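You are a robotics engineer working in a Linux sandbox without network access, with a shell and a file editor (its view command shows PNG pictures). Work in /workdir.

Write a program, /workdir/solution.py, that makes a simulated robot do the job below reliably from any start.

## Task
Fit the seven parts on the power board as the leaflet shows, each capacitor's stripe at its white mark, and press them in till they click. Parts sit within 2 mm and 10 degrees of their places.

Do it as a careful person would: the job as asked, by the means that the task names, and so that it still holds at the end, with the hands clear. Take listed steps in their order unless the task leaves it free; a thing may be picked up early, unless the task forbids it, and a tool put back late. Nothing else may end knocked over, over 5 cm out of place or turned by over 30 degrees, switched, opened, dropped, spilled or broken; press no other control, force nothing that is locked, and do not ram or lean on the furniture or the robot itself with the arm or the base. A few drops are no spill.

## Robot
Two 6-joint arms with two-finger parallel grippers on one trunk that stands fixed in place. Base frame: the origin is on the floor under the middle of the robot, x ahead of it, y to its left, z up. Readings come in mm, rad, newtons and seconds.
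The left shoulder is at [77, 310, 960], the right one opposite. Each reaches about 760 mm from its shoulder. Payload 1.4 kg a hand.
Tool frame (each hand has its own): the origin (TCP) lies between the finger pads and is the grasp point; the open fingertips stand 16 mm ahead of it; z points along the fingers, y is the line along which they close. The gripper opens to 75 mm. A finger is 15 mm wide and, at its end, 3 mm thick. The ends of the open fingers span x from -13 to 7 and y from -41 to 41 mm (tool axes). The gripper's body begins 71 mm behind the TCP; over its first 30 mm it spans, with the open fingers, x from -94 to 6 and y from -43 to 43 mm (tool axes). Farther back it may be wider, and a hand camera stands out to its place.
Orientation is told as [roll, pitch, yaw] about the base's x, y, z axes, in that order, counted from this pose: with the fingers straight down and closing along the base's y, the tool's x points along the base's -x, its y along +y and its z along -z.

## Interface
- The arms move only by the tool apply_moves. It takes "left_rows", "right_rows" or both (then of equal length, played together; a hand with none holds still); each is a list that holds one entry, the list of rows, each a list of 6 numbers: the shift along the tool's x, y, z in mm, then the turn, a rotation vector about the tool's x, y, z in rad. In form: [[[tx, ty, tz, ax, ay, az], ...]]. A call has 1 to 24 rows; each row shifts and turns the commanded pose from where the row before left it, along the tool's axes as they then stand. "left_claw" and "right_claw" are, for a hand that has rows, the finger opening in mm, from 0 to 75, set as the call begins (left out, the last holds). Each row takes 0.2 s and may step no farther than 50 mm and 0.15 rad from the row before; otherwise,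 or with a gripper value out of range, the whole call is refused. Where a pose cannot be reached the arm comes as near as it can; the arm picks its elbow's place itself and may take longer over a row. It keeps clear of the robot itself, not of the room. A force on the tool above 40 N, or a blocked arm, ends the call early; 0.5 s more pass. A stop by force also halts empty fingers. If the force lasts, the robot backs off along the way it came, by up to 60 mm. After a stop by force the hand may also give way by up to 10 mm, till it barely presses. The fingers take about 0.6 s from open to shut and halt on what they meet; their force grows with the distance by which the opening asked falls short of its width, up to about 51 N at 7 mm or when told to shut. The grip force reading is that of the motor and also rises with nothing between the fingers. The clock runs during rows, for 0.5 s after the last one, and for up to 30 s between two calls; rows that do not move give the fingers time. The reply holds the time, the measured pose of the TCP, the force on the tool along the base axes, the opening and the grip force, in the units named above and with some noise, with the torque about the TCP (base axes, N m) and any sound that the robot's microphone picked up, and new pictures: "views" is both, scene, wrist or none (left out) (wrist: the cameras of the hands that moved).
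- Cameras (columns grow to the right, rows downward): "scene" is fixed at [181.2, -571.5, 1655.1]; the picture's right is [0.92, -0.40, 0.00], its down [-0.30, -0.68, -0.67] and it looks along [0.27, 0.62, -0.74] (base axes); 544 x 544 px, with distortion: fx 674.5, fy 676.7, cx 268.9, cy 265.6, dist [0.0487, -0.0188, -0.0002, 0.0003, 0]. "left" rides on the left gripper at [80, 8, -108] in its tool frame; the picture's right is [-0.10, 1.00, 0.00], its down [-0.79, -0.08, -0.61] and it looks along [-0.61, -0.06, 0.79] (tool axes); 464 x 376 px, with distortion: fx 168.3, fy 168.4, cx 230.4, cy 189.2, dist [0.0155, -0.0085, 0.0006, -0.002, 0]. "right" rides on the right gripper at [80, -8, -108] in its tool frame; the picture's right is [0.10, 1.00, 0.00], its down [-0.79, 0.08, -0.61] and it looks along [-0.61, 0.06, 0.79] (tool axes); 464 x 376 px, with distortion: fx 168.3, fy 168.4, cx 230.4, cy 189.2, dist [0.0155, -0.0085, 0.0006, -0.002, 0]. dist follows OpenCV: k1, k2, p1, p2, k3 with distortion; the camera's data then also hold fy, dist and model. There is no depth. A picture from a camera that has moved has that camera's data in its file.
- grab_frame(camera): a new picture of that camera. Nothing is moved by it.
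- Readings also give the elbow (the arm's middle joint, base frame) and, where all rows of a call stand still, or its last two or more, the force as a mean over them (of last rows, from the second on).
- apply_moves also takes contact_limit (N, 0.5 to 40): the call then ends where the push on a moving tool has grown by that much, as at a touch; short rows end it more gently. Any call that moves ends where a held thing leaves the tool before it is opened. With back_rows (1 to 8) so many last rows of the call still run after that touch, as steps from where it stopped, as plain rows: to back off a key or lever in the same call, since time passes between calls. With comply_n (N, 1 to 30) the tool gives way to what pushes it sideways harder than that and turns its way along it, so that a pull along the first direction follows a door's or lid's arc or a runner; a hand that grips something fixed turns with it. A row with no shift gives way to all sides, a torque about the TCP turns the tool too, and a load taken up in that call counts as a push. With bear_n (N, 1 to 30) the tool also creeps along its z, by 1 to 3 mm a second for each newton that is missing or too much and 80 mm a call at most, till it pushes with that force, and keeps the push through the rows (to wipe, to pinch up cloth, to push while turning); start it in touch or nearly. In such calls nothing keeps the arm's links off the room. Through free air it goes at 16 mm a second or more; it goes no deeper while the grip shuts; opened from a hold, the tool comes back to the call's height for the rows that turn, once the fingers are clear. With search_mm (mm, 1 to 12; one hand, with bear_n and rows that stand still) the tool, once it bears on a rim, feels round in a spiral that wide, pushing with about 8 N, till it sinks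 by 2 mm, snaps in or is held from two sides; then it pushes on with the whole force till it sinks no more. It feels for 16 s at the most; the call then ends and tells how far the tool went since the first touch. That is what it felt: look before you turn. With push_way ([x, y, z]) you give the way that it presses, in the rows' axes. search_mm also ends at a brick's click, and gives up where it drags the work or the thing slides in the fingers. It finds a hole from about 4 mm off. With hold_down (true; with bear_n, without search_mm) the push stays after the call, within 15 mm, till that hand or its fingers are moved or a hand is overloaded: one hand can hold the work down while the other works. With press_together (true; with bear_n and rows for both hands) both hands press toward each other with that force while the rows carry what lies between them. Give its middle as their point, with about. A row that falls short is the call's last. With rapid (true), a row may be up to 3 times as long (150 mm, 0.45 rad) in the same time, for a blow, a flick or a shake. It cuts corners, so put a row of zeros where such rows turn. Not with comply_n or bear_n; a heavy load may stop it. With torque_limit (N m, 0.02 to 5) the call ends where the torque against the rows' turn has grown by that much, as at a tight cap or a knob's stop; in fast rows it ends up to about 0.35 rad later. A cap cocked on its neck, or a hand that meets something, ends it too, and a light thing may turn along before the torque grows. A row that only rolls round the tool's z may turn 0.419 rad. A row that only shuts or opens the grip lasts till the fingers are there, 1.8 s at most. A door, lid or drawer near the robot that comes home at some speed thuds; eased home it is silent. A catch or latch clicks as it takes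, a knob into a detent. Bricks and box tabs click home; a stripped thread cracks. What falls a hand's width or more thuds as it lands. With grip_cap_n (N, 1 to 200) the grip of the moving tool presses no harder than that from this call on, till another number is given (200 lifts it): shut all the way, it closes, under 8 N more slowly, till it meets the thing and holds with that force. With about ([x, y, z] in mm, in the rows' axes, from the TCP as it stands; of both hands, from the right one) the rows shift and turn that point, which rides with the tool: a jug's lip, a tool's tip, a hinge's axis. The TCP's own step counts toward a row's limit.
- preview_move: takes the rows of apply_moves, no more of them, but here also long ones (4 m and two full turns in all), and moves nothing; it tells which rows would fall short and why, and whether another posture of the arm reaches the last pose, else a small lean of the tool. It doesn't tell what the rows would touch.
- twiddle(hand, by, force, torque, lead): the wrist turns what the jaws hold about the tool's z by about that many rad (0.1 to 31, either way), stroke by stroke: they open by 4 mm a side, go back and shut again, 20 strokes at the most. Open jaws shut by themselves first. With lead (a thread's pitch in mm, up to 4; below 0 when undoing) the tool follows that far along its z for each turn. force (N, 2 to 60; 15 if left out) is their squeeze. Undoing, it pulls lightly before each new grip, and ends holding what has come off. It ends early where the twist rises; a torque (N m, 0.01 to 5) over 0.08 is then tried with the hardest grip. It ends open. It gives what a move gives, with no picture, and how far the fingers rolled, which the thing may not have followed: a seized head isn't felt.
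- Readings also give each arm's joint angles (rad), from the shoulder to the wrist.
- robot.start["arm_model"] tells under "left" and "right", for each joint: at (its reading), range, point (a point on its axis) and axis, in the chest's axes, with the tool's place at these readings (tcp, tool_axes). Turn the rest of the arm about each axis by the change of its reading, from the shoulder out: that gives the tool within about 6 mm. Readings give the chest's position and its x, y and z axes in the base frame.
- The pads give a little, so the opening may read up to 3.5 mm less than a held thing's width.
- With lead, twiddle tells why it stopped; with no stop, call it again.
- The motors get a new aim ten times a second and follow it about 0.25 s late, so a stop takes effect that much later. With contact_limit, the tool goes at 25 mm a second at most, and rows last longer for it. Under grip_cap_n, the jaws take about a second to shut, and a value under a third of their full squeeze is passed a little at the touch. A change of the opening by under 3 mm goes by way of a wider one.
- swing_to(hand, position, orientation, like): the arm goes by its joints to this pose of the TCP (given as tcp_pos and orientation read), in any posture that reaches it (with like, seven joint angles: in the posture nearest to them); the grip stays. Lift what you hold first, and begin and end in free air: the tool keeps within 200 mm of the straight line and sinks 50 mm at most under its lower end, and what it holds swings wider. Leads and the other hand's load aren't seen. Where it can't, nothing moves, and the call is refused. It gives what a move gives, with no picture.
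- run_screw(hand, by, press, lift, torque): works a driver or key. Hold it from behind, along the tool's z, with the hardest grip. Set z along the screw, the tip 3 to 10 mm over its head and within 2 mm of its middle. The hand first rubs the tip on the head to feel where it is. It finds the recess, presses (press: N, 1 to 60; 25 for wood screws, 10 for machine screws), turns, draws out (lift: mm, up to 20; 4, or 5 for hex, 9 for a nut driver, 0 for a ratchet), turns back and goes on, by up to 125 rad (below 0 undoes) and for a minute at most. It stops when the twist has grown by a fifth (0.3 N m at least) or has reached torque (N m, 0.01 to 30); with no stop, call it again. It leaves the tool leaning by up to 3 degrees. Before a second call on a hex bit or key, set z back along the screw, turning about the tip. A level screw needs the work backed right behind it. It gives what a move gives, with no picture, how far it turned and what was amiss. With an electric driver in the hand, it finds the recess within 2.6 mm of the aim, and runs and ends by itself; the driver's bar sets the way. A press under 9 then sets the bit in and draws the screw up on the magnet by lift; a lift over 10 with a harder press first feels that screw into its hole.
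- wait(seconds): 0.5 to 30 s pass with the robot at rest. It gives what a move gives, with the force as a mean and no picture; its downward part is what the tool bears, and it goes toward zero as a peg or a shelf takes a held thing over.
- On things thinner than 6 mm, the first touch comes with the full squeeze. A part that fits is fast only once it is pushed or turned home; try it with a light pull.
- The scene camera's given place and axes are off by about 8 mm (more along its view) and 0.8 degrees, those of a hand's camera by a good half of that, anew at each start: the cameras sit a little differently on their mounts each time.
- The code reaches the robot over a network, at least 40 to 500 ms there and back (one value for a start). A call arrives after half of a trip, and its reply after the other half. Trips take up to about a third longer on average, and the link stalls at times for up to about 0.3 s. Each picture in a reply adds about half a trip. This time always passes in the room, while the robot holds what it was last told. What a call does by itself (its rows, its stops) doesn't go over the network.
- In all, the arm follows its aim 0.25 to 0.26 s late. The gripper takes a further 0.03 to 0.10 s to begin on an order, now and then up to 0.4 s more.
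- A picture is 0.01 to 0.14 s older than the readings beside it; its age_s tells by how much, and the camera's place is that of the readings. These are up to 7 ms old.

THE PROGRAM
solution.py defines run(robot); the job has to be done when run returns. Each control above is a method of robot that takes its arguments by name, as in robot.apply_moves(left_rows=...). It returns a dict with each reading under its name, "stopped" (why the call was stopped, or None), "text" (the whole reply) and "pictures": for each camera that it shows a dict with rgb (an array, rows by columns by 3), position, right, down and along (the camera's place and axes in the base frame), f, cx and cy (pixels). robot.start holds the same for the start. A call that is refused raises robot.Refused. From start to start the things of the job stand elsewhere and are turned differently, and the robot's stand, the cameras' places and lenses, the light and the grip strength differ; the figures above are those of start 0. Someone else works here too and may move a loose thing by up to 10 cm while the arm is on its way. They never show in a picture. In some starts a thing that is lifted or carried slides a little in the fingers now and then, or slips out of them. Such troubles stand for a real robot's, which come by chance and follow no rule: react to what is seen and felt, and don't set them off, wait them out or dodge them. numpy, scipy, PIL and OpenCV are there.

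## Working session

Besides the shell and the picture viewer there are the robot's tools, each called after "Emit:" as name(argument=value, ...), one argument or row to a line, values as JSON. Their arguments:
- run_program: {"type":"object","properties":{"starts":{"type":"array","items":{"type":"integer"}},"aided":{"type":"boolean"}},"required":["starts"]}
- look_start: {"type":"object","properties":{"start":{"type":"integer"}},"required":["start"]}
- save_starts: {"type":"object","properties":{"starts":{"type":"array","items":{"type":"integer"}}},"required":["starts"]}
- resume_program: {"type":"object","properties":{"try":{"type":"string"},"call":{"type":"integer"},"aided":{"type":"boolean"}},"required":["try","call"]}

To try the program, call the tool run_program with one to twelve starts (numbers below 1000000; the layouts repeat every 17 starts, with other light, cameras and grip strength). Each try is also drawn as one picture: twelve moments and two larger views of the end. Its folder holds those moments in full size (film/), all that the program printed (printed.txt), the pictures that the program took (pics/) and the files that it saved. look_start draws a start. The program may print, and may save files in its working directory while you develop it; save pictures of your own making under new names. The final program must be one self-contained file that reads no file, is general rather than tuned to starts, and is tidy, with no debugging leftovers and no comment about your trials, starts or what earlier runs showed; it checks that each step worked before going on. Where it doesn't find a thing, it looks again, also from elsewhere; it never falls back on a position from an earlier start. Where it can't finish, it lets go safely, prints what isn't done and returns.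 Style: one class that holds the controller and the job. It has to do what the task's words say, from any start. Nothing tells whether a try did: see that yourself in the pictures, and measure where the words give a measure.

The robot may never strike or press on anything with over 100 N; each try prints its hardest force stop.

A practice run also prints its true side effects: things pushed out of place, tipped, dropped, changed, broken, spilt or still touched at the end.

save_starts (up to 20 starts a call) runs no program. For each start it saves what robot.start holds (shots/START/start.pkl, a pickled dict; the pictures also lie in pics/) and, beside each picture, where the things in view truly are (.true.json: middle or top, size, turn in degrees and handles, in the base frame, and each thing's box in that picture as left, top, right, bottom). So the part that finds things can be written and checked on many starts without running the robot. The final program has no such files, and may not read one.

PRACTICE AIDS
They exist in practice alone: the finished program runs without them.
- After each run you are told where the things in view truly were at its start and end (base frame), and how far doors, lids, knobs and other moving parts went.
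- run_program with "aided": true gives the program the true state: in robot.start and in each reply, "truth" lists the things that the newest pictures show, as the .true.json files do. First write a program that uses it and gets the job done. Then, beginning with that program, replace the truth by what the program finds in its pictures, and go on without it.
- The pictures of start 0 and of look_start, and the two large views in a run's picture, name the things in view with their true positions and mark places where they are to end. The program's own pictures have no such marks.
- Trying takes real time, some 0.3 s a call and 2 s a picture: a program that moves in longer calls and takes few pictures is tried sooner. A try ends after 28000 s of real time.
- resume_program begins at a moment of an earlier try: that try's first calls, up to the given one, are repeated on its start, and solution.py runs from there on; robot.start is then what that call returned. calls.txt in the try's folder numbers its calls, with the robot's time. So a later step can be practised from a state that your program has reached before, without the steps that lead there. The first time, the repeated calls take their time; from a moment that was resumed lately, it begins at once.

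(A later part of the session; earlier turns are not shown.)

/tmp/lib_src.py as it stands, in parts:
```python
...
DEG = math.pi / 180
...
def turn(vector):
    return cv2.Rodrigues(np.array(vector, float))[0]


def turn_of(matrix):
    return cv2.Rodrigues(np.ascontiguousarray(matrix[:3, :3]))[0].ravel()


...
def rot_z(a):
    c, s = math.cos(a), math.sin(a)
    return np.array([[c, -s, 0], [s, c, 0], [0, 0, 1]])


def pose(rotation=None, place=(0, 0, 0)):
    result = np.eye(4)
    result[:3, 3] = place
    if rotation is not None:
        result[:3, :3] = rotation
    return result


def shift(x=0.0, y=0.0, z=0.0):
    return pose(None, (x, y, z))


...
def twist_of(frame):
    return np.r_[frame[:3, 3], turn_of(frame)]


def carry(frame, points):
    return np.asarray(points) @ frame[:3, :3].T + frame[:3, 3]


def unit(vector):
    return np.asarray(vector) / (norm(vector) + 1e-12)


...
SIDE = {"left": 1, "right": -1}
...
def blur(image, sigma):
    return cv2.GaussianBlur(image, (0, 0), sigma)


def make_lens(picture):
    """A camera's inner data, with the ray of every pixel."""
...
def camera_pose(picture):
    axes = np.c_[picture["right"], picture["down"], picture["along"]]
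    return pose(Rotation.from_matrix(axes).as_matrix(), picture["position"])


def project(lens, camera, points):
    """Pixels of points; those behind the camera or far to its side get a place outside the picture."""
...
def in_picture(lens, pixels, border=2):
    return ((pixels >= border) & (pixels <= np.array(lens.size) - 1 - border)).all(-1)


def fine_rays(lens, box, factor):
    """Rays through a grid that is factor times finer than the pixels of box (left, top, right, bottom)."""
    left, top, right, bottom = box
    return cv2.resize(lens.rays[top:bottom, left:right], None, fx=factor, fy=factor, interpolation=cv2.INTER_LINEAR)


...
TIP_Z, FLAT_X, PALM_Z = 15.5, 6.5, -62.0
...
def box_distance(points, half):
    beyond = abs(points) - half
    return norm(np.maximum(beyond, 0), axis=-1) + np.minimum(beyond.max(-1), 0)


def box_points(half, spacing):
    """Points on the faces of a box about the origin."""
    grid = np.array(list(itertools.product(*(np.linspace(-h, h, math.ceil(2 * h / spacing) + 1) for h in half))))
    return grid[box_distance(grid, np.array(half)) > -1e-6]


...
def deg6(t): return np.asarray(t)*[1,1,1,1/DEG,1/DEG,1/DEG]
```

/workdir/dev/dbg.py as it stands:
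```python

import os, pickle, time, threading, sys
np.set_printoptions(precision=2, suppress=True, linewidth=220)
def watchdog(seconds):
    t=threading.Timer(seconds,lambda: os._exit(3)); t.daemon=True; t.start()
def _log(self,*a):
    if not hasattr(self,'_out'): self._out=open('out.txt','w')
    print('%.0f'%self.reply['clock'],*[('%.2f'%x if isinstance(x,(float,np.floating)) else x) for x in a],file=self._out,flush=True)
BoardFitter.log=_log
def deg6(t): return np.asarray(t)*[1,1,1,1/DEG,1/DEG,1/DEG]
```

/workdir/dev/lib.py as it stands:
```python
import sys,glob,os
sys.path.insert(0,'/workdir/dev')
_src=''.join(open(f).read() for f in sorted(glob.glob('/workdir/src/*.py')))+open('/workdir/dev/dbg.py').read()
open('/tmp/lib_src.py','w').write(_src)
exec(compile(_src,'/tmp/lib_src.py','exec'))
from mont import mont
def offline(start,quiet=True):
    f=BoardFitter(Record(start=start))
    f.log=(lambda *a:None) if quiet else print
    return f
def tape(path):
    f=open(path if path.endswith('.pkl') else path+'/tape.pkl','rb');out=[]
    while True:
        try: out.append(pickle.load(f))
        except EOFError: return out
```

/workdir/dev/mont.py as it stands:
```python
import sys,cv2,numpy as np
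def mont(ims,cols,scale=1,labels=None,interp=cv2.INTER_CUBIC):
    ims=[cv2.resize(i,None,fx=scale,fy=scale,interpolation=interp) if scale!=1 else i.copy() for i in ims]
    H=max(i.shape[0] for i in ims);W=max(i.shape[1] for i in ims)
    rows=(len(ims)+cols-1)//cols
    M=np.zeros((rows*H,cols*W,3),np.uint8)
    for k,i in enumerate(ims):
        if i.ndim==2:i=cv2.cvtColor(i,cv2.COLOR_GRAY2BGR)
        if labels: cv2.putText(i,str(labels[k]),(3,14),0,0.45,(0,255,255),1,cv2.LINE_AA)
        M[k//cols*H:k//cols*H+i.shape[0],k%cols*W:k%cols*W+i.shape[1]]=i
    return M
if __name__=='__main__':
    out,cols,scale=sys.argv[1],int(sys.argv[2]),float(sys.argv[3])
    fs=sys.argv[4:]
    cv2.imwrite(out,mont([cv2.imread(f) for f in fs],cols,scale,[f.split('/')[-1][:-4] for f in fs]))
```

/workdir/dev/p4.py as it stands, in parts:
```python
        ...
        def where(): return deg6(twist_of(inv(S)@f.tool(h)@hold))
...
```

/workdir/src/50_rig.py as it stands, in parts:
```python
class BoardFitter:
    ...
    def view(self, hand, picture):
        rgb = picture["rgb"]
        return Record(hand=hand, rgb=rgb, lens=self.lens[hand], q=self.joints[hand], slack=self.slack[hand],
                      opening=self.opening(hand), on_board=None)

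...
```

```bash
cd /workdir; cat > src/30_parts.py <<'E'
# ---------------------------------------------------------------- the parts

# Each material's usual colour, and how much its brightness and its hue vary from face to face.
MATERIALS = dict(black=((0.16, 0.16, 0.18), 0.10, 0.02), blue=((0.16, 0.25, 0.55), 0.12, 0.08),
                 white=((0.75, 0.75, 0.75), 0.18, 0.03), metal=((0.58, 0.59, 0.61), 0.22, 0.03),
                 yellow=((0.68, 0.56, 0.10), 0.16, 0.12), red=((0.6, 0.15, 0.1), 0.12, 0.08),
                 copper=((0.42, 0.22, 0.08), 0.13, 0.07), green=((0.18, 0.36, 0.17), 0.12, 0.07),
                 pink=((0.68, 0.48, 0.55), 0.2, 0.08))
OPPONENT = np.array([[1 / 3, 1 / 3, 1 / 3], [0.5, 0, -0.5], [-0.25, 0.5, -0.25]], np.float32)
PIN_LENGTH = 5.0
FACES = 16


def slab(material, x, y, z):
    low, high = np.array([x, y, z], float).T
    return Record(material=material, axis=None, middle=(low + high) / 2, half=(high - low) / 2)


def rod(material, axis, middle, radius, length, stripe=0.0):
    half = np.full(3, float(radius))
    half[axis] = length / 2
    return Record(material=material, axis=axis, middle=np.array(middle, float), half=half, stripe=stripe)


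def make_kind(name, solids, pins, bodies, widths, half_turn=False):
    """A part in its own frame: the origin is the middle of its seat and the axes are the board's.

    bodies are the boxes that bound it, widths tell which of them the jaws meet along each axis."""
    solids = solids + [rod("metal", 2, (x, y, -2.2), 0.55, 4.4) for x, y in pins]
    tips = np.array([(x, y, -PIN_LENGTH) for x, y in pins]).reshape(-1, 3)
    points = [tips]
    for body in bodies:
        surface = box_points(body.half, 5.5)
        if body.axis is not None:
            across = [k for k in range(3) if k != body.axis]
            surface[:, across] /= np.maximum(norm(surface[:, across], axis=1) / body.half[across[0]], 1)[:, None]
        points.append(surface + body.middle)
    points = np.vstack(points)
    low, high = points[len(tips):].min(0), points[len(tips):].max(0)
    shades = [MATERIALS["white" if face >= 14 else solid.material] for solid in solids for face in range(FACES)]
    return Record(name=name, solids=solids, tips=tips, bodies=bodies, widths=widths, points=points,
                  half_turn=half_turn, middle=(low + high) / 2, half=(high - low) / 2, height=high[2],
                  radius=norm(points - (low + high) / 2, axis=1).max(),
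                  round=len(bodies) == 1 and bodies[0].axis is not None,
                  colours=np.array([colour for colour, _, _ in shades]) @ OPPONENT.T,
                  spreads=np.array([(light, hue, hue * 0.6) for _, light, hue in shades]))


def capacitor(name, material, radius, height, pitch):
    can = rod(material, 2, (0, 0, height / 2), radius, height, stripe=36 * DEG)
    return make_kind(name, [can, rod("metal", 2, (0, 0, height - 0.4), 0.76 * radius, 1.0)],
                     [(0, -pitch / 2), (0, pitch / 2)], [can], None)


def barrel_jack():
    body, nose = slab("black", (-11, 8), (-6.5, 6.5), (0, 11)), rod("metal", 0, (9.4, 0, 6), 4.2, 3.2)
    solids = [body, nose, rod("black", 0, (10.6, 0, 6), 3.0, 1.0), slab("metal", (-8.6, -6.4), (-6.7, 6.7), (3, 11.2)),
              slab("white", (0.5, 4.5), (0.8, 2.4), (10, 11.1))]
    return make_kind("barrel jack", solids, [(-7.4, 0), (2.6, 0), (-2.4, -4.5)], [body, nose], None)


def ring_choke():
    base = slab("black", (-11, 11), (-7, 7), (0, 3))
    solids = [base]
    for angle in np.arange(14) * 360 / 14:
        wound = abs(math.sin(angle * DEG)) > 0.3
        x, z = 6.8 * math.sin(angle * DEG), 13.3 + 6.8 * math.cos(angle * DEG)
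        solids.append(rod("copper" if wound else "green", 1, (x, 0, z), 3.7 if wound else 2.9, 9 if wound else 7))
    return make_kind("ring choke", solids, [(-7.5, 0), (7.5, 0)], [base, rod("copper", 1, (0, 0, 13.3), 10.5, 10)],
                     None, half_turn=True)


def transformer():
    base, core = slab("black", (-13, 13), (-13, 13), (0, 3)), slab("black", (-14.8, 14.8), (-6.5, 6.5), (3.5, 24.8))
    winding = slab("yellow", (-10, 10), (-12, 12), (3.5, 20.5))
    solids = [base, core, winding, slab("yellow", (-15, 15), (-5, 5), (4, 25)), rod("red", 2, (0, -9.5, 20.6), 1.8, 0.8)]
    return make_kind("transformer", solids, [(-4, 10), (4, 10), (-9, -10), (9, -10)], [base, core, winding], None)


def heat_sink():
    chip = slab("black", (-5, 5), (-7.5, -2.7), (0, 13.5))
    solids = [slab("metal", (-12, 12), (-2.7, 0.3), (0, 27)), chip, slab("metal", (-5, 5), (-4, -2.7), (13.5, 20.5)),
              rod("black", 1, (0, -4.8, 17.3), 2.6, 1.8)]
    solids += [slab("metal", (x - 0.7, x + 0.7), (0.3, 7.5), (0, 27)) for x in np.linspace(-11.3, 11.3, 6)]
    return make_kind("heat sink", solids, [(-9, -1.2), (9, -1.2), (0, -5.7)],
                     [slab("metal", (-12, 12), (-2.7, 7.5), (0, 27)), chip], None)


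JACK, CHOKE, TRANSFORMER, HEAT_SINK = barrel_jack(), ring_choke(), transformer(), heat_sink()
SMALL_CAP = capacitor("small capacitor", "blue", 6.5, 21, 5)
LARGE_CAP = capacitor("large capacitor", "black", 11, 31, 10)
FOAM = slab("pink", (-28, 28), (-100, 100), (0, 16))
BLOCK = make_kind("block", [FOAM], [], [FOAM], None)
# The leaflet's steps: what goes where on the board.
LEAFLET = [(JACK, (52.4, -28)), (CHOKE, (-43, -26)), (SMALL_CAP, (44, 29)), (SMALL_CAP, (44, 2)),
           (TRANSFORMER, (0, 20)), (HEAT_SINK, (3, -26.3)), (LARGE_CAP, (-44, 20))]


def part_distance(kind, points):
    """Distance of points, given in the part's frame, from its body."""
    nearest = np.inf
    for body in kind.bodies:
        local, half = points - body.middle, body.half
        if body.axis is not None:
            across = [k for k in range(3) if k != body.axis]
            local = np.stack([norm(local[..., across], axis=-1), local[..., body.axis]], -1)
            half = half[[across[0], body.axis]]
        nearest = np.minimum(nearest, box_distance(local, half))
    return nearest


def fixture(frame, half):
    return Record(pose=frame, back=inv(frame), half=np.array(half, float))


E
cat > src/40_fit.py <<'E'
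# ---------------------------------------------------------------- drawing a part and fitting it to pictures

def ray_ways(rays, camera):
    r = camera[:3, :3].astype(np.float32)
    return [rays[..., 0] * r[k, 0] + rays[..., 1] * r[k, 1] + r[k, 2] for k in range(3)]


def cast(solids, rays, camera):
    """Depth and face number where each ray meets the solids; camera is given in their frame."""
    way = ray_ways(rays, camera)
    per = [1 / np.where(abs(w) < 1e-6, np.float32(1e-6), w) for w in way]
    span = [abs(p) for p in per]
    depth, label = np.full(way[0].shape, np.inf, np.float32), np.full(way[0].shape, -1, np.int16)
    for number, solid in enumerate(solids):
        offset, half = (solid.middle - camera[:3, 3]).tolist(), solid.half.tolist()
        axes = range(3) if solid.axis is None else [solid.axis]
        enter = [offset[k] * per[k] - half[k] * span[k] for k in axes]
        leave = [near + 2 * half[k] * span[k] for near, k in zip(enter, axes)]
        if solid.axis is not None:
            i, j = (k for k in range(3) if k != solid.axis)
            square = way[i] * way[i] + way[j] * way[j] + 1e-9
            aside = way[i] * offset[j] - way[j] * offset[i]
            inside = half[i] ** 2 * square - aside * aside
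            middle, chord = (way[i] * offset[i] + way[j] * offset[j]) / square, np.sqrt(abs(inside)) / square
            chord = np.copysign(chord, inside)
            enter.append(middle - chord)
            leave.append(middle + chord)
        near = functools.reduce(np.maximum, enter)
        hit = np.nonzero((near < functools.reduce(np.minimum, leave)) & (near < depth) & (near > 0))
        if not len(hit[0]):
            continue
        near = near[hit]
        face = (near == enter[1][hit]).astype(np.int16)
        if solid.axis is None:
            face[near == enter[2][hit]] = 2
        else:
            if half[i] > 4:
                across = np.clip(aside[hit] / np.sqrt(square[hit]) / half[i], -0.99, 0.99)
                face += face * (3 * (across + 1)).astype(np.int16)
            if solid.stripe:
                x, y, z = (near * way[k][hit] - offset[k] for k in range(3))
                striped = (y * math.tan(solid.stripe) < -abs(x)) & (z > 0.01 - half[2])
                face[striped] = 14 + (face[striped] > 0)
        depth[hit], label[hit] = near, face + number * FACES
    return depth, label


def finger_depth(rays, camera, opening, grow):
    """Depth at which rays meet the fingers, grown by a margin; camera is given in the tool's frame."""
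    way, depth = np.stack(ray_ways(rays, camera), -1), np.full(rays.shape[:2], np.inf, np.float32)
    for side, (thick, slope, front) in itertools.product((1, -1), ((4.9, 0.16, TIP_Z), (2.5, 0.42, -5))):
        planes = np.array([(1, 0, 0, FLAT_X), (0, 0, 1, front), (0, 0, -1, 100), (-0.72, 0, 0.69, 14.6),
                           (0, -side, 0, -opening / 2), (0, side, slope, opening / 2 + thick)])
        rate = way @ planes[:, :3].T.astype(np.float32)
        reach = (planes[:, 3] + grow - planes[:, :3] @ camera[:3, 3]).astype(np.float32) / (rate + 1e-9)
        near, far = np.where(rate < 0, reach, 0).max(-1), np.where(rate < 0, np.inf, reach).min(-1)
        depth = np.where(near < far, np.minimum(depth, near), depth)
    return depth


def spread_over(image, known, sigma=1.5):
    """Fills in an image from its known pixels."""
    total = weight = 0
    known = known.astype(np.float32)
    for scale, share in ((1, 1), (2.5, 1e-2), (8, 1e-4)):
        total = total + share * blur(image * known[..., None], sigma * scale)
        weight = weight + share * blur(known, sigma * scale)
    return (total + 1e-9 * image) / (weight[..., None] + 1e-9)


def make_shot(view, camera, centre, radius):
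    """The piece of a picture about a ball, ready for fitting; None where the ball is out of the picture."""
    corners = project(view.lens, camera, centre + radius * BALL)
    if not in_picture(view.lens, project(view.lens, camera, centre), 6).all() or corners.min() == -999:
        return None
    left, top = np.maximum(corners.min(0) - 4, 0).astype(int)
    right, bottom = np.minimum(corners.max(0) + 5, view.lens.size).astype(int)
    crop = np.s_[top:bottom, left:right]
    rays = view.lens.rays[crop]
    return Record(view=view, camera=camera, crop=crop, rays=rays, f=view.lens.f,
                  fine=fine_rays(view.lens, (left, top, right, bottom), 2),
                  image=(view.rgb[crop] / view.white).astype(np.float32) @ OPPONENT.T,
                  ground=None, cover=np.full(rays.shape[:2], np.inf, np.float32), usable=np.ones(rays.shape[:2], bool))


BALL = np.array([unit(way) for way in itertools.product((-1, 0, 1), repeat=3) if any(way)])
NOISE = np.array([0.06, 0.035, 0.025], np.float32)
SHARPNESS = 0.75


def compare(kind, frame, shot, soften=0.0, slopes=True):
    """Draws a part into a shot with the colours that fit best. Gives the cost and its normal equations."""
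    camera = inv(frame) @ shot.camera
    depth, label = cast(kind.solids, shot.fine, camera)
    rows, columns = shot.rays.shape[:2]
    faces = np.unique(label)[1:] if label.min() < 0 else np.unique(label)
    if not len(faces):
        return Record(cost=1e6, normal=np.zeros((6, 6)), pull=np.zeros(6), area=0, miss=1.0)
    number = np.searchsorted(faces, label) + 1
    number[label < 0] = 0
    pixel = (np.arange(2 * rows)[:, None] // 2 * columns + np.arange(2 * columns) // 2) * (len(faces) + 1)
    shares = np.bincount((pixel + number).ravel(), minlength=rows * columns * (len(faces) + 1))
    shares = blur(shares.reshape(rows, columns, -1).astype(np.float32) / 4, math.hypot(SHARPNESS, soften))
    behind, shares = shares[..., :1], shares[..., 1:]
    depth = np.minimum(np.minimum(depth[::2, ::2], depth[1::2, 1::2]), np.minimum(depth[::2, 1::2], depth[1::2, ::2]))
    hidden = (shot.cover < depth) | (shot.cover < np.inf) & (behind[..., 0] > 0.1)
    usable = blur((shot.usable & ~hidden).astype(np.float32), 0.5 + soften) > 0.85
    ground = shot.ground
    if ground is None:
        known = (behind[..., 0] > 0.98) & usable
        ground = np.where(known[..., None], shot.image, spread_over(shot.image, known))
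    image, ground = (blur(a, soften) if soften else a for a in (shot.image, ground))
    near = usable & (behind[..., 0] < 0.995)
    share, wanted = shares[near], (image - behind * ground)[near]
    usual, stiff = kind.colours[faces], 6 * (NOISE / kind.spreads[faces]) ** 2
    weight = np.ones(len(share), np.float32)
    for _ in range(2):
        gram, target = share.T @ (share * weight[:, None]), (share * weight[:, None]).T @ wanted
        systems = gram + stiff.T[:, :, None] * np.eye(len(faces))
        colours = np.linalg.solve(systems, (target + stiff * usual).T[..., None])[..., 0].T.astype(np.float32)
        miss = (wanted - share @ colours) / NOISE
        weight = 1 / (1 + (miss ** 2).sum(1) / 6)
    unexplained = np.log1p((((image - ground)[near] / NOISE) ** 2).sum(1) / 6)
    cost = 6 * (-np.log(weight) - unexplained).sum() + (stiff * ((colours - usual) / NOISE) ** 2).sum()
    result = Record(cost=cost, area=near.sum(), miss=float(-np.log(weight).mean()) if len(weight) else 1.0)
    result.drawn = (shares @ colours + behind * ground, usable)  #DBG
    if slopes:
        drawn = shares @ colours
        gy, gx = ((a - b * ground)[near] * (shot.f / NOISE)
                  for a, b in zip(np.gradient(drawn, axis=(0, 1)), np.gradient(1 - behind, axis=(0, 1))))
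        solid = depth < np.inf
        z = (blur(np.where(solid, depth, 0), 1.0 + soften) / (blur(solid.astype(np.float32), 1.0 + soften) + 1e-12))[near]
        z = np.maximum(z, 20)[:, None]
        x, y = shot.rays[near].T[..., None]
        push = np.stack([gx / z, gy / z, -(gx * x + gy * y) / z], -1) @ shot.camera[:3, :3].T
        lever = carry(shot.camera, np.c_[x * z, y * z, z]) - carry(frame, kind.middle)
        slope = -np.concatenate([push, np.cross(lever[:, None], push)], -1)
        result.normal, result.pull = np.zeros((6, 6)), np.zeros(6)
        for k in range(3):
            weighted = slope[:, k] * weight[:, None]
            shared = share.T @ weighted
            result.normal += slope[:, k].T @ weighted - shared.T @ np.linalg.solve(systems[k], shared)
            result.pull += weighted.T @ miss[:, k]
    return result


def nudged(kind, frame, step):
    """A part's pose after a small shift and a turn about its middle, both along the world's axes."""
    middle = carry(frame, kind.middle)
    return pose(None, middle + step[:3]) @ pose(turn(step[3:])) @ pose(None, -middle) @ frame


def apart(kind, frame, other):
    """The step that takes a part from the pose other to the pose frame."""
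    return np.r_[carry(frame, kind.middle) - carry(other, kind.middle), turn_of(frame[:3, :3] @ other[:3, :3].T)]


def refine(kind, frame, shots, expected, trust, softens=(1.5, 0.8, 0, 0, 0)):
    """Fits a part's pose to shots. trust is the information that ties it to the pose expected."""
    for soften in softens:
        fits = [compare(kind, frame, shot, soften) for shot in shots]
        share = 0.15 / (1 + soften ** 2)
        normal = share * sum(fit.normal for fit in fits) + trust
        pull = share * sum(fit.pull for fit in fits) - trust @ apart(kind, frame, expected)
        step = np.linalg.solve(normal + np.diag([0.05] * 3 + [10] * 3), pull)
        frame = nudged(kind, frame, 1.3 * step / max(1, norm(step[:3]) / 3, norm(step[3:]) / 0.2))
    fits = [compare(kind, frame, shot, slopes=False) for shot in shots]
    off, area = apart(kind, frame, expected), sum(fit.area for fit in fits)
    return Record(kind=kind, pose=frame, information=normal, area=area,
                  cost=sum(fit.cost for fit in fits) + off @ trust @ off / 0.15,
                  miss=sum(fit.miss * fit.area for fit in fits) / area if area else 9.0)


def trusting(*spreads):
    return np.diag(1 / np.square(spreads))


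E
sed -i 's/opening=self.opening(hand), on_board=None)/opening=self.opening(hand), on_board=None, white=np.full(3, 255.0))/' src/50_rig.py
cat >> dev/lib.py <<'E'
def show(kind,frame,shot,size=260):
    r=compare(kind,frame,shot,slopes=False);back=inv(OPPONENT).T
    to=lambda a:(255*np.clip(a@back,0,1)[...,::-1]**.7).astype(np.uint8)
    d,u=getattr(r,'drawn',(shot.image,shot.usable));d=to(d);d[~u]=d[~u]//2+np.uint8([0,0,90])
    k=size/max(d.shape[:2]);a=cv2.resize(to(shot.image),None,fx=k,fy=k,interpolation=cv2.INTER_CUBIC)
    rays=cv2.resize(shot.rays,a.shape[1::-1]);dep,lab=cast(kind.solids,rays,inv(frame)@shot.camera)
    l=np.where(lab<0,-1,lab//FACES*4+np.where(lab%FACES>=14,3,np.where([False]+[kind.solids[0].axis is None][:0] or True,np.minimum(lab%FACES,2),0)))
    for i,s in enumerate(kind.solids):
        if s.axis is not None: l[l==i*4+2]=i*4+1
    e=(l!=np.roll(l,1,0))|(l!=np.roll(l,1,1));e[::2,::2]=e[1::2,1::2]=False;b=a.copy();b[e]=(0,0,255)
    return [b,cv2.resize(d,None,fx=k,fy=k,interpolation=cv2.INTER_CUBIC)]
E
cd dev; cat > t19.py <<'E'
from lib import *
KS={8:(TRANSFORMER,0),25:(JACK,0),42:(SMALL_CAP,90),76:(LARGE_CAP,-90),4:(HEAT_SINK,0)}
for st in map(int,sys.argv[1:]):
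    kind,yaw=KS[st];ims=[];S=[]
    for f in sorted(glob.glob(f'../runs/009_start{st}/show*.pkl')):
        vh,vo,Th,To,hold,eye=pickle.load(open(f,'rb'));vo.white=vh.white=255.
        P=hold@shift(0,-4.5,1)@pose(rot_z(yaw*DEG));C=inv(Th)@To@eye[vo.hand]
        s=make_shot(vo,C,carry(P,kind.middle),kind.radius+3);s.cover=finger_depth(s.rays,C,vh.opening,1.2);S.append(s)
    t=time.time();R=refine(kind,P,S,P,trusting(3,3,3,.1,.1,.1),(3,2,2,1,1,0,0));print(st,time.time()-t,deg6(twist_of(inv(P)@R.pose)),R.miss)
    for s in S:
        r=refine(kind,R.pose,[s],R.pose,trusting(1,1,1,.01,.01,.01),(2,1,1,0,0,0));print('  ',deg6(twist_of(inv(R.pose)@r.pose)),r.miss)
        ims+=show(kind,r.pose,s,330)
    cv2.imwrite(f'/tmp/m{st}.png',mont(ims,6))
E
timeout 200 python3 t19.py 8 25 42 76 4
```

```text
Traceback (most recent call last):
  File "/workdir/dev/t19.py", line 8, in <module>
    s=make_shot(vo,C,carry(P,kind.middle),kind.radius+3);s.cover=finger_depth(s.rays,C,vh.opening,1.2);S.append(s)
                                                                              ^^^^^^
AttributeError: 'NoneType' object has no attribute 'rays'
```

View /tmp/m8.png

```text
The path /tmp/m8.png does not exist. Please provide a valid path.
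```

```bash
cd /workdir; python3 - <<'E'
s=open('src/40_fit.py').read()
s=s.replace(""" or corners.min() == -999:
        return None
""",""":
        return None
    corners = corners[corners[:, 0] != -999]
""")
open('src/40_fit.py','w').write(s)
E
cd dev; timeout 200 python3 t19.py 8 25 42 76 4
```

```text
8 6.207810163497925 [ 0.04  2.03  1.84  1.03 -0.94  1.42] 0.43967956818513
   [-4.5  -0.46 -0.52 -0.2  -0.83 -0.23] 0.6367606520652771
   [ 0.16 -0.38  0.18 -1.33 -0.85  1.47] 0.23621100187301636
   [-0.03  2.77  0.17 -1.12 -0.17 -0.48] 0.4367440938949585
   [-0.09  1.19  0.78 -0.59 -0.89 -1.9 ] 0.01217588223516941
   [-0.46  0.63  0.91  1.81 -0.91 -3.33] 0.2952158451080322
   [ 0.62  1.32  1.11 -2.76  0.44  0.13] 0.27756595611572266
   [-0.06  1.07 -0.42  1.69 -1.12 -2.38] 0.22337307035923004
   [-0.18  0.93 -0.06  2.22  0.02 -0.72] 0.16349798440933228
25 1.9014878273010254 [ 1.44  0.6  -0.08  6.47  0.11  0.92] 0.32196389794530544
   [-0.98 -0.34  1.2  -0.3   0.65  0.02] 0.11977934092283249
   [-0.22  0.25 -0.39  0.56 -0.33  0.45] 0.18492895364761353
   [-0.79 -7.13 -0.48 -0.42 -0.83  1.01] 0.1277388334274292
   [-0.   -2.82  0.61 -1.14 -0.28  2.33] 0.24246077239513397
   [ 0.72  0.49  0.74  0.03 -0.02  0.  ] 0.06944851577281952
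   [ 0.7   0.04  0.    0.23  0.77 -0.26] 0.31996431946754456
   [0.98 0.97 2.95 1.01 0.39 0.38] 0.35141777992248535
   [-0.29  0.42  1.   -0.04 -0.61 -0.69] 0.6885601282119751
   [ 0.75  0.38  0.13  0.21 -0.21 -0.17] 0.8112834095954895
42 2.37711501121521 [-1.65 -1.14  0.69 -0.9  -1.1  -6.63] 0.29301485986971276
   [-1.23  1.49 -0.41 -0.27  0.54 -0.64] 0.15149711072444916
   [ 0.61  0.25 -0.76  0.04 -0.34  0.  ] 0.20545358955860138
   [-1.55  0.57 -0.2   1.61 -0.35  0.49] 0.33101826906204224
   [-2.61 -0.45  0.38  1.32  0.41  1.54] 0.2159108817577362
   [-2.    0.21  0.17  0.04  0.32  0.08] 0.06482305377721786
   [-1.5   0.36  1.25 -0.34 -0.11 -0.74] 0.14219148457050323
   [ 0.73 -0.87  1.32 -0.17 -0.6  -0.72] 0.27487891912460327
   [-1.36 -0.28  0.2   0.22 -0.08 -0.42] 0.09294461458921432
   [-1.89  0.92 -0.    0.44  0.68 -0.01] 0.15783673524856567
76 4.7471764087677 [ 1.67 -0.71 -0.06 -0.79 -0.94 -0.34] 0.28690706815140815
   [ 0.69 -2.72 -0.34 -0.25 -0.77  1.73] 0.17095057666301727
   [ 0.78  3.97 -1.85  0.28  2.01  0.01] 0.19979947805404663
   [ 0.45  1.7  -0.23  3.49 -0.1   4.18] 0.2429121434688568
   [ 0.44 -1.06 -1.79 -0.7  -1.12  1.28] 0.2615310549736023
   [ 0.98 -1.32  1.04 -0.1  -0.07  0.  ] 0.060274042189121246
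   [1.24 0.01 1.61 1.46 0.27 0.41] 0.29878631234169006
   [-1.03  2.27  1.94 -0.59  0.39 -2.66] 0.11006323248147964
   [2.47 1.62 1.11 0.06 0.08 0.73] 0.10046039521694183
   [ 0.48 -0.05  0.84  1.86  1.2   1.07] 0.05725112929940224
4 5.998228549957275 [-0.16 -1.15  1.8  -7.03 -0.39  2.83] 0.5904563061261967
   [-7.22 -1.87 -0.96 -0.11  0.49  2.16] 0.8572548627853394
   [ 4.58 -2.09 -0.57  1.24  0.51 -0.08] 0.7399725914001465
   [-0.23 -6.17 -0.62  0.75  0.56  0.1 ] 0.19620640575885773
   [ 0.33  1.15  0.56 -2.97 -0.45 -2.01] 0.5518979430198669
   [ 0.69  0.02  0.    0.01 -0.28  0.01] 0.14037610590457916
   [-1.43 -0.59  0.77 -0.04  1.69 -3.37] 0.6941382884979248
   [-0.02 -0.7   0.76  0.59 -2.01 -0.64] 0.4310901165008545
   [-4.02 -6.7  -1.87 -1.69 -1.84 -1.3 ] 0.27413591742515564
   [ 1.69 -5.48  0.28 -2.96  1.66  0.49] 0.4515487253665924
```

View /tmp/m8.png

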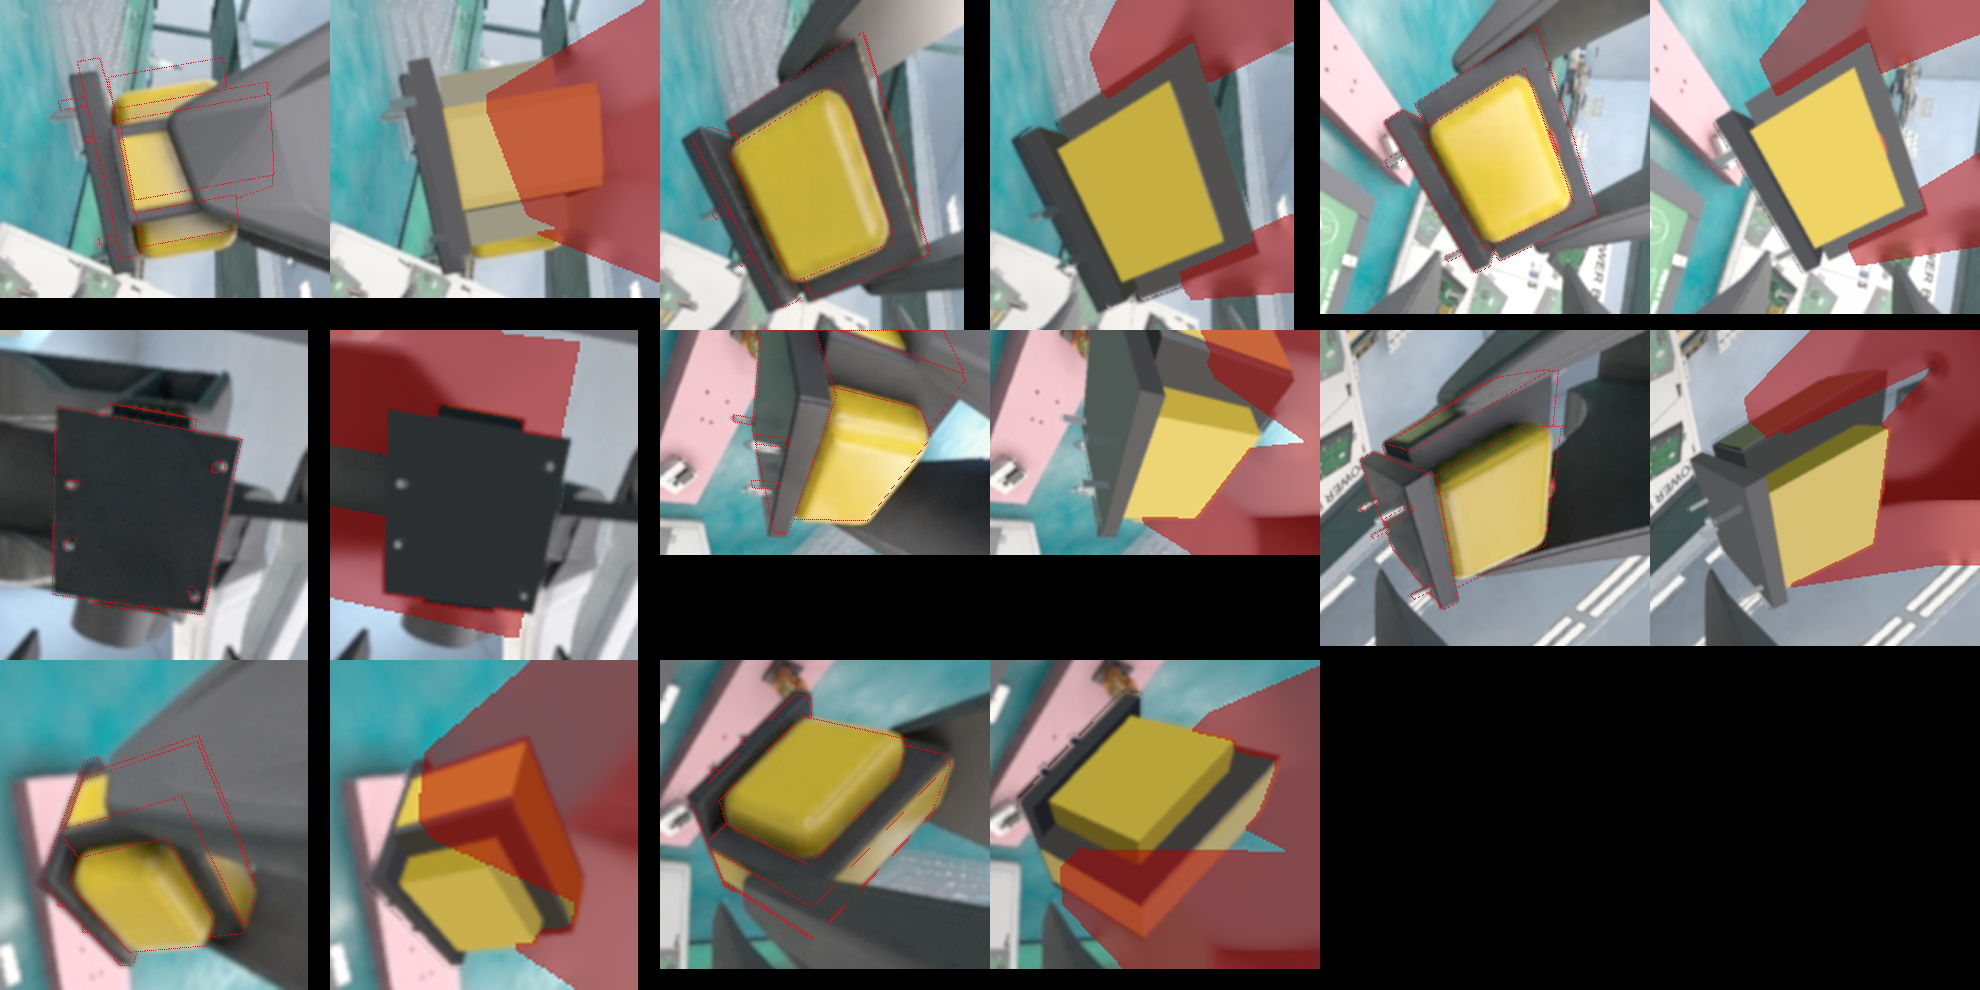

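```bash
cd /workdir/dev; cat > t20.py <<'E'
from lib import *
import json
ims=[]
for s in range(17):
    st=pickle.load(open(f'../shots/{s}/start.pkl','rb'))
    for h in SIDE:
        p=st['pictures'][h];lens=make_lens(p);C=camera_pose(p);ims.append(p['rgb'][:240,:,::-1])
        th=json.load(open(f'../shots/{s}/pics/000_{h}.true.json'))['things']
        o=f'{s} {h} '
        for t in th:
            if t['name']==h+' parts block':
                P=pose(rot_z(t['yaw']*DEG),(*t['centre'][:2],776));X=carry(P,[(a,b,0) for a in range(-18,19,4) for b in range(-90,91,4)]);px=project(lens,C,X);px=px[in_picture(lens,px)].astype(int)
                c=p['rgb'][px[:,1],px[:,0]].astype(float);c=c[c[:,0]>c[:,1]+15]
                if len(c)>20:o+=f'block {np.median(c,0)} '
        t=p['rgb'][40:170,140:330].reshape(-1,3).astype(float);t=t[t[:,1]>t[:,0]+10];o+=f' table {np.percentile(t,10,axis=0)} {np.median(t,0)} {np.percentile(t,97,axis=0)} finger {np.median(p["rgb"][245:255,120:135].reshape(-1,3),0)}'
        if len(t):print(o)
cv2.imwrite('/tmp/m.png',mont(ims,6,.7))
E
timeout 100 python3 t20.py
```

```text
0 left block [185. 146. 165.]  table [ 28.  99. 116.] [ 54. 121. 139.] [107. 154. 173.] finger [59. 62. 66.]
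0 right block [172.5 136.  151. ]  table [ 25.  87. 101.] [ 52. 103. 118.] [103. 139. 156.] finger [59. 60. 64.]
1 left block [192. 147. 146.]  table [ 18. 102. 114.] [ 46. 118. 131.] [131. 173. 184.] finger [44. 45. 48.]
1 right block [197. 157. 176.]  table [ 13.   93.  107.5] [ 32. 114. 131.] [129. 175. 181.] finger [47. 51. 56.]
2 left  table [52. 80. 85.] [ 71. 128. 139.] [129. 172. 179.] finger [61. 64. 65.]
2 right block [190.5 145.  154. ]  table [ 25. 104. 113.] [ 59. 119. 126.] [132. 170. 175.] finger [79. 79. 79.]
3 left block [219. 181. 200.]  table [38. 89. 99.] [ 79. 137. 156.] [145. 192. 211.] finger [70. 75. 82.]
3 right block [233. 187. 206.]  table [ 52. 123. 138.] [ 92.  151.  164.5] [166. 202. 216.] finger [74. 76. 82.]
4 left block [175. 131. 130.]  table [16. 74. 76.] [32. 90. 93.] [108. 141. 138.] finger [89. 92. 94.]
4 right block [163. 119. 120.]  table [11. 72. 74.] [29. 92. 93.] [119. 151. 139.] finger [73. 72. 72.]
5 left block [199. 161. 183.]  table [ 21.  97. 112.] [ 53. 115. 133.] [103. 147. 165.] finger [60. 64. 71.]
5 right block [191.  147.  161.5]  table [ 41. 101. 115.] [ 69. 125. 138.] [115. 154. 168.] finger [54.  55.  59.5]
6 left block [230. 184. 205.]  table [ 24.  91. 101.] [ 54. 126. 145.] [119. 175. 195.] finger [65. 68. 74.]
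6 right block [210. 164. 183.]  table [ 18.  90. 102.] [ 37. 114. 131.] [118. 170. 189.] finger [61. 63. 68.]
7 left block [205. 154. 163.]  table [ 24.  96. 106.] [ 47. 119. 130.] [121. 169. 177.] finger [68. 69. 74.]
7 right block [199. 152. 164.]  table [17. 82. 92.] [ 32. 110. 121.] [119. 166. 168.] finger [69. 70. 76.]
8 left block [231. 176. 188.]  table [ 26. 111. 125.] [ 54. 139. 154.] [129. 181. 192.] finger [71. 74. 80.]
8 right block [214. 161. 169.]  table [ 20. 101. 110.] [ 36. 119. 129.] [121. 166. 170.] finger [83. 83. 86.]
9 left block [211.  162.5 174. ]  table [65. 93. 99.] [ 87. 110. 118.] [124. 181. 194.] finger [85. 85. 85.]
9 right block [177. 147. 164.]  table [26.  80.5 89. ] [ 69.  98. 110.] [ 99. 157. 173.] finger [60. 68. 74.]
10 left block [208.5 165.  184. ]  table [ 20.  87. 103.] [ 37. 106. 123.] [105. 154. 169.] finger [76. 80. 90.]
10 right block [168. 126. 140.]  table [24. 69. 80.] [48. 87. 98.] [ 87. 117. 125.] finger [57. 58. 64.]
11 left block [233. 167. 168.]  table [ 43. 123. 128.] [ 82. 148. 152.] [157. 189. 190.] finger [54. 54. 55.]
11 right  table [ 45. 100. 105.] [ 81. 127. 129.] [141. 167. 167.] finger [57. 57. 60.]
12 left block [134.  99. 104.]  table [ 8. 54. 61.] [26. 68. 75.] [ 78. 113. 112.] finger [56. 56. 60.]
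12 right block [169. 126. 140.]  table [10. 66. 75.] [25. 83. 93.] [105. 146. 154.] finger [46. 48. 52.]
13 left block [206. 159. 167.]  table [ 29. 106. 117.] [ 62. 122. 133.] [116. 157. 165.] finger [60. 61. 66.]
13 right  table [ 44. 110. 122.] [ 73. 131. 143.] [131. 171. 180.] finger [31.  33.  35.5]
14 left block [196. 156. 178.]  table [18. 79. 92.] [ 37. 101. 119.] [102. 150. 170.] finger [69. 75. 83.]
14 right block [193. 155. 171.]  table [13. 80. 91.] [ 30. 104. 118.] [109. 160. 166.] finger [78. 85. 91.]
15 left block [206. 157. 162.]  table [ 31.  104.7 109. ] [ 71. 134. 142.] [120. 163. 168.] finger [61.  62.5 65. ]
15 right  table [ 42.  97. 103.] [ 71. 118. 124.] [122. 151. 155.] finger [54. 54. 55.]
16 left block [180.  135.5 131. ]  table [ 50. 113. 113.] [ 72. 131. 130.] [130. 165. 160.] finger [85.  84.5 79. ]
16 right block [144. 101. 101.]  table [15. 70. 72.] [37. 80. 81.] [ 96. 119. 115.] finger [44. 42. 39.]
```

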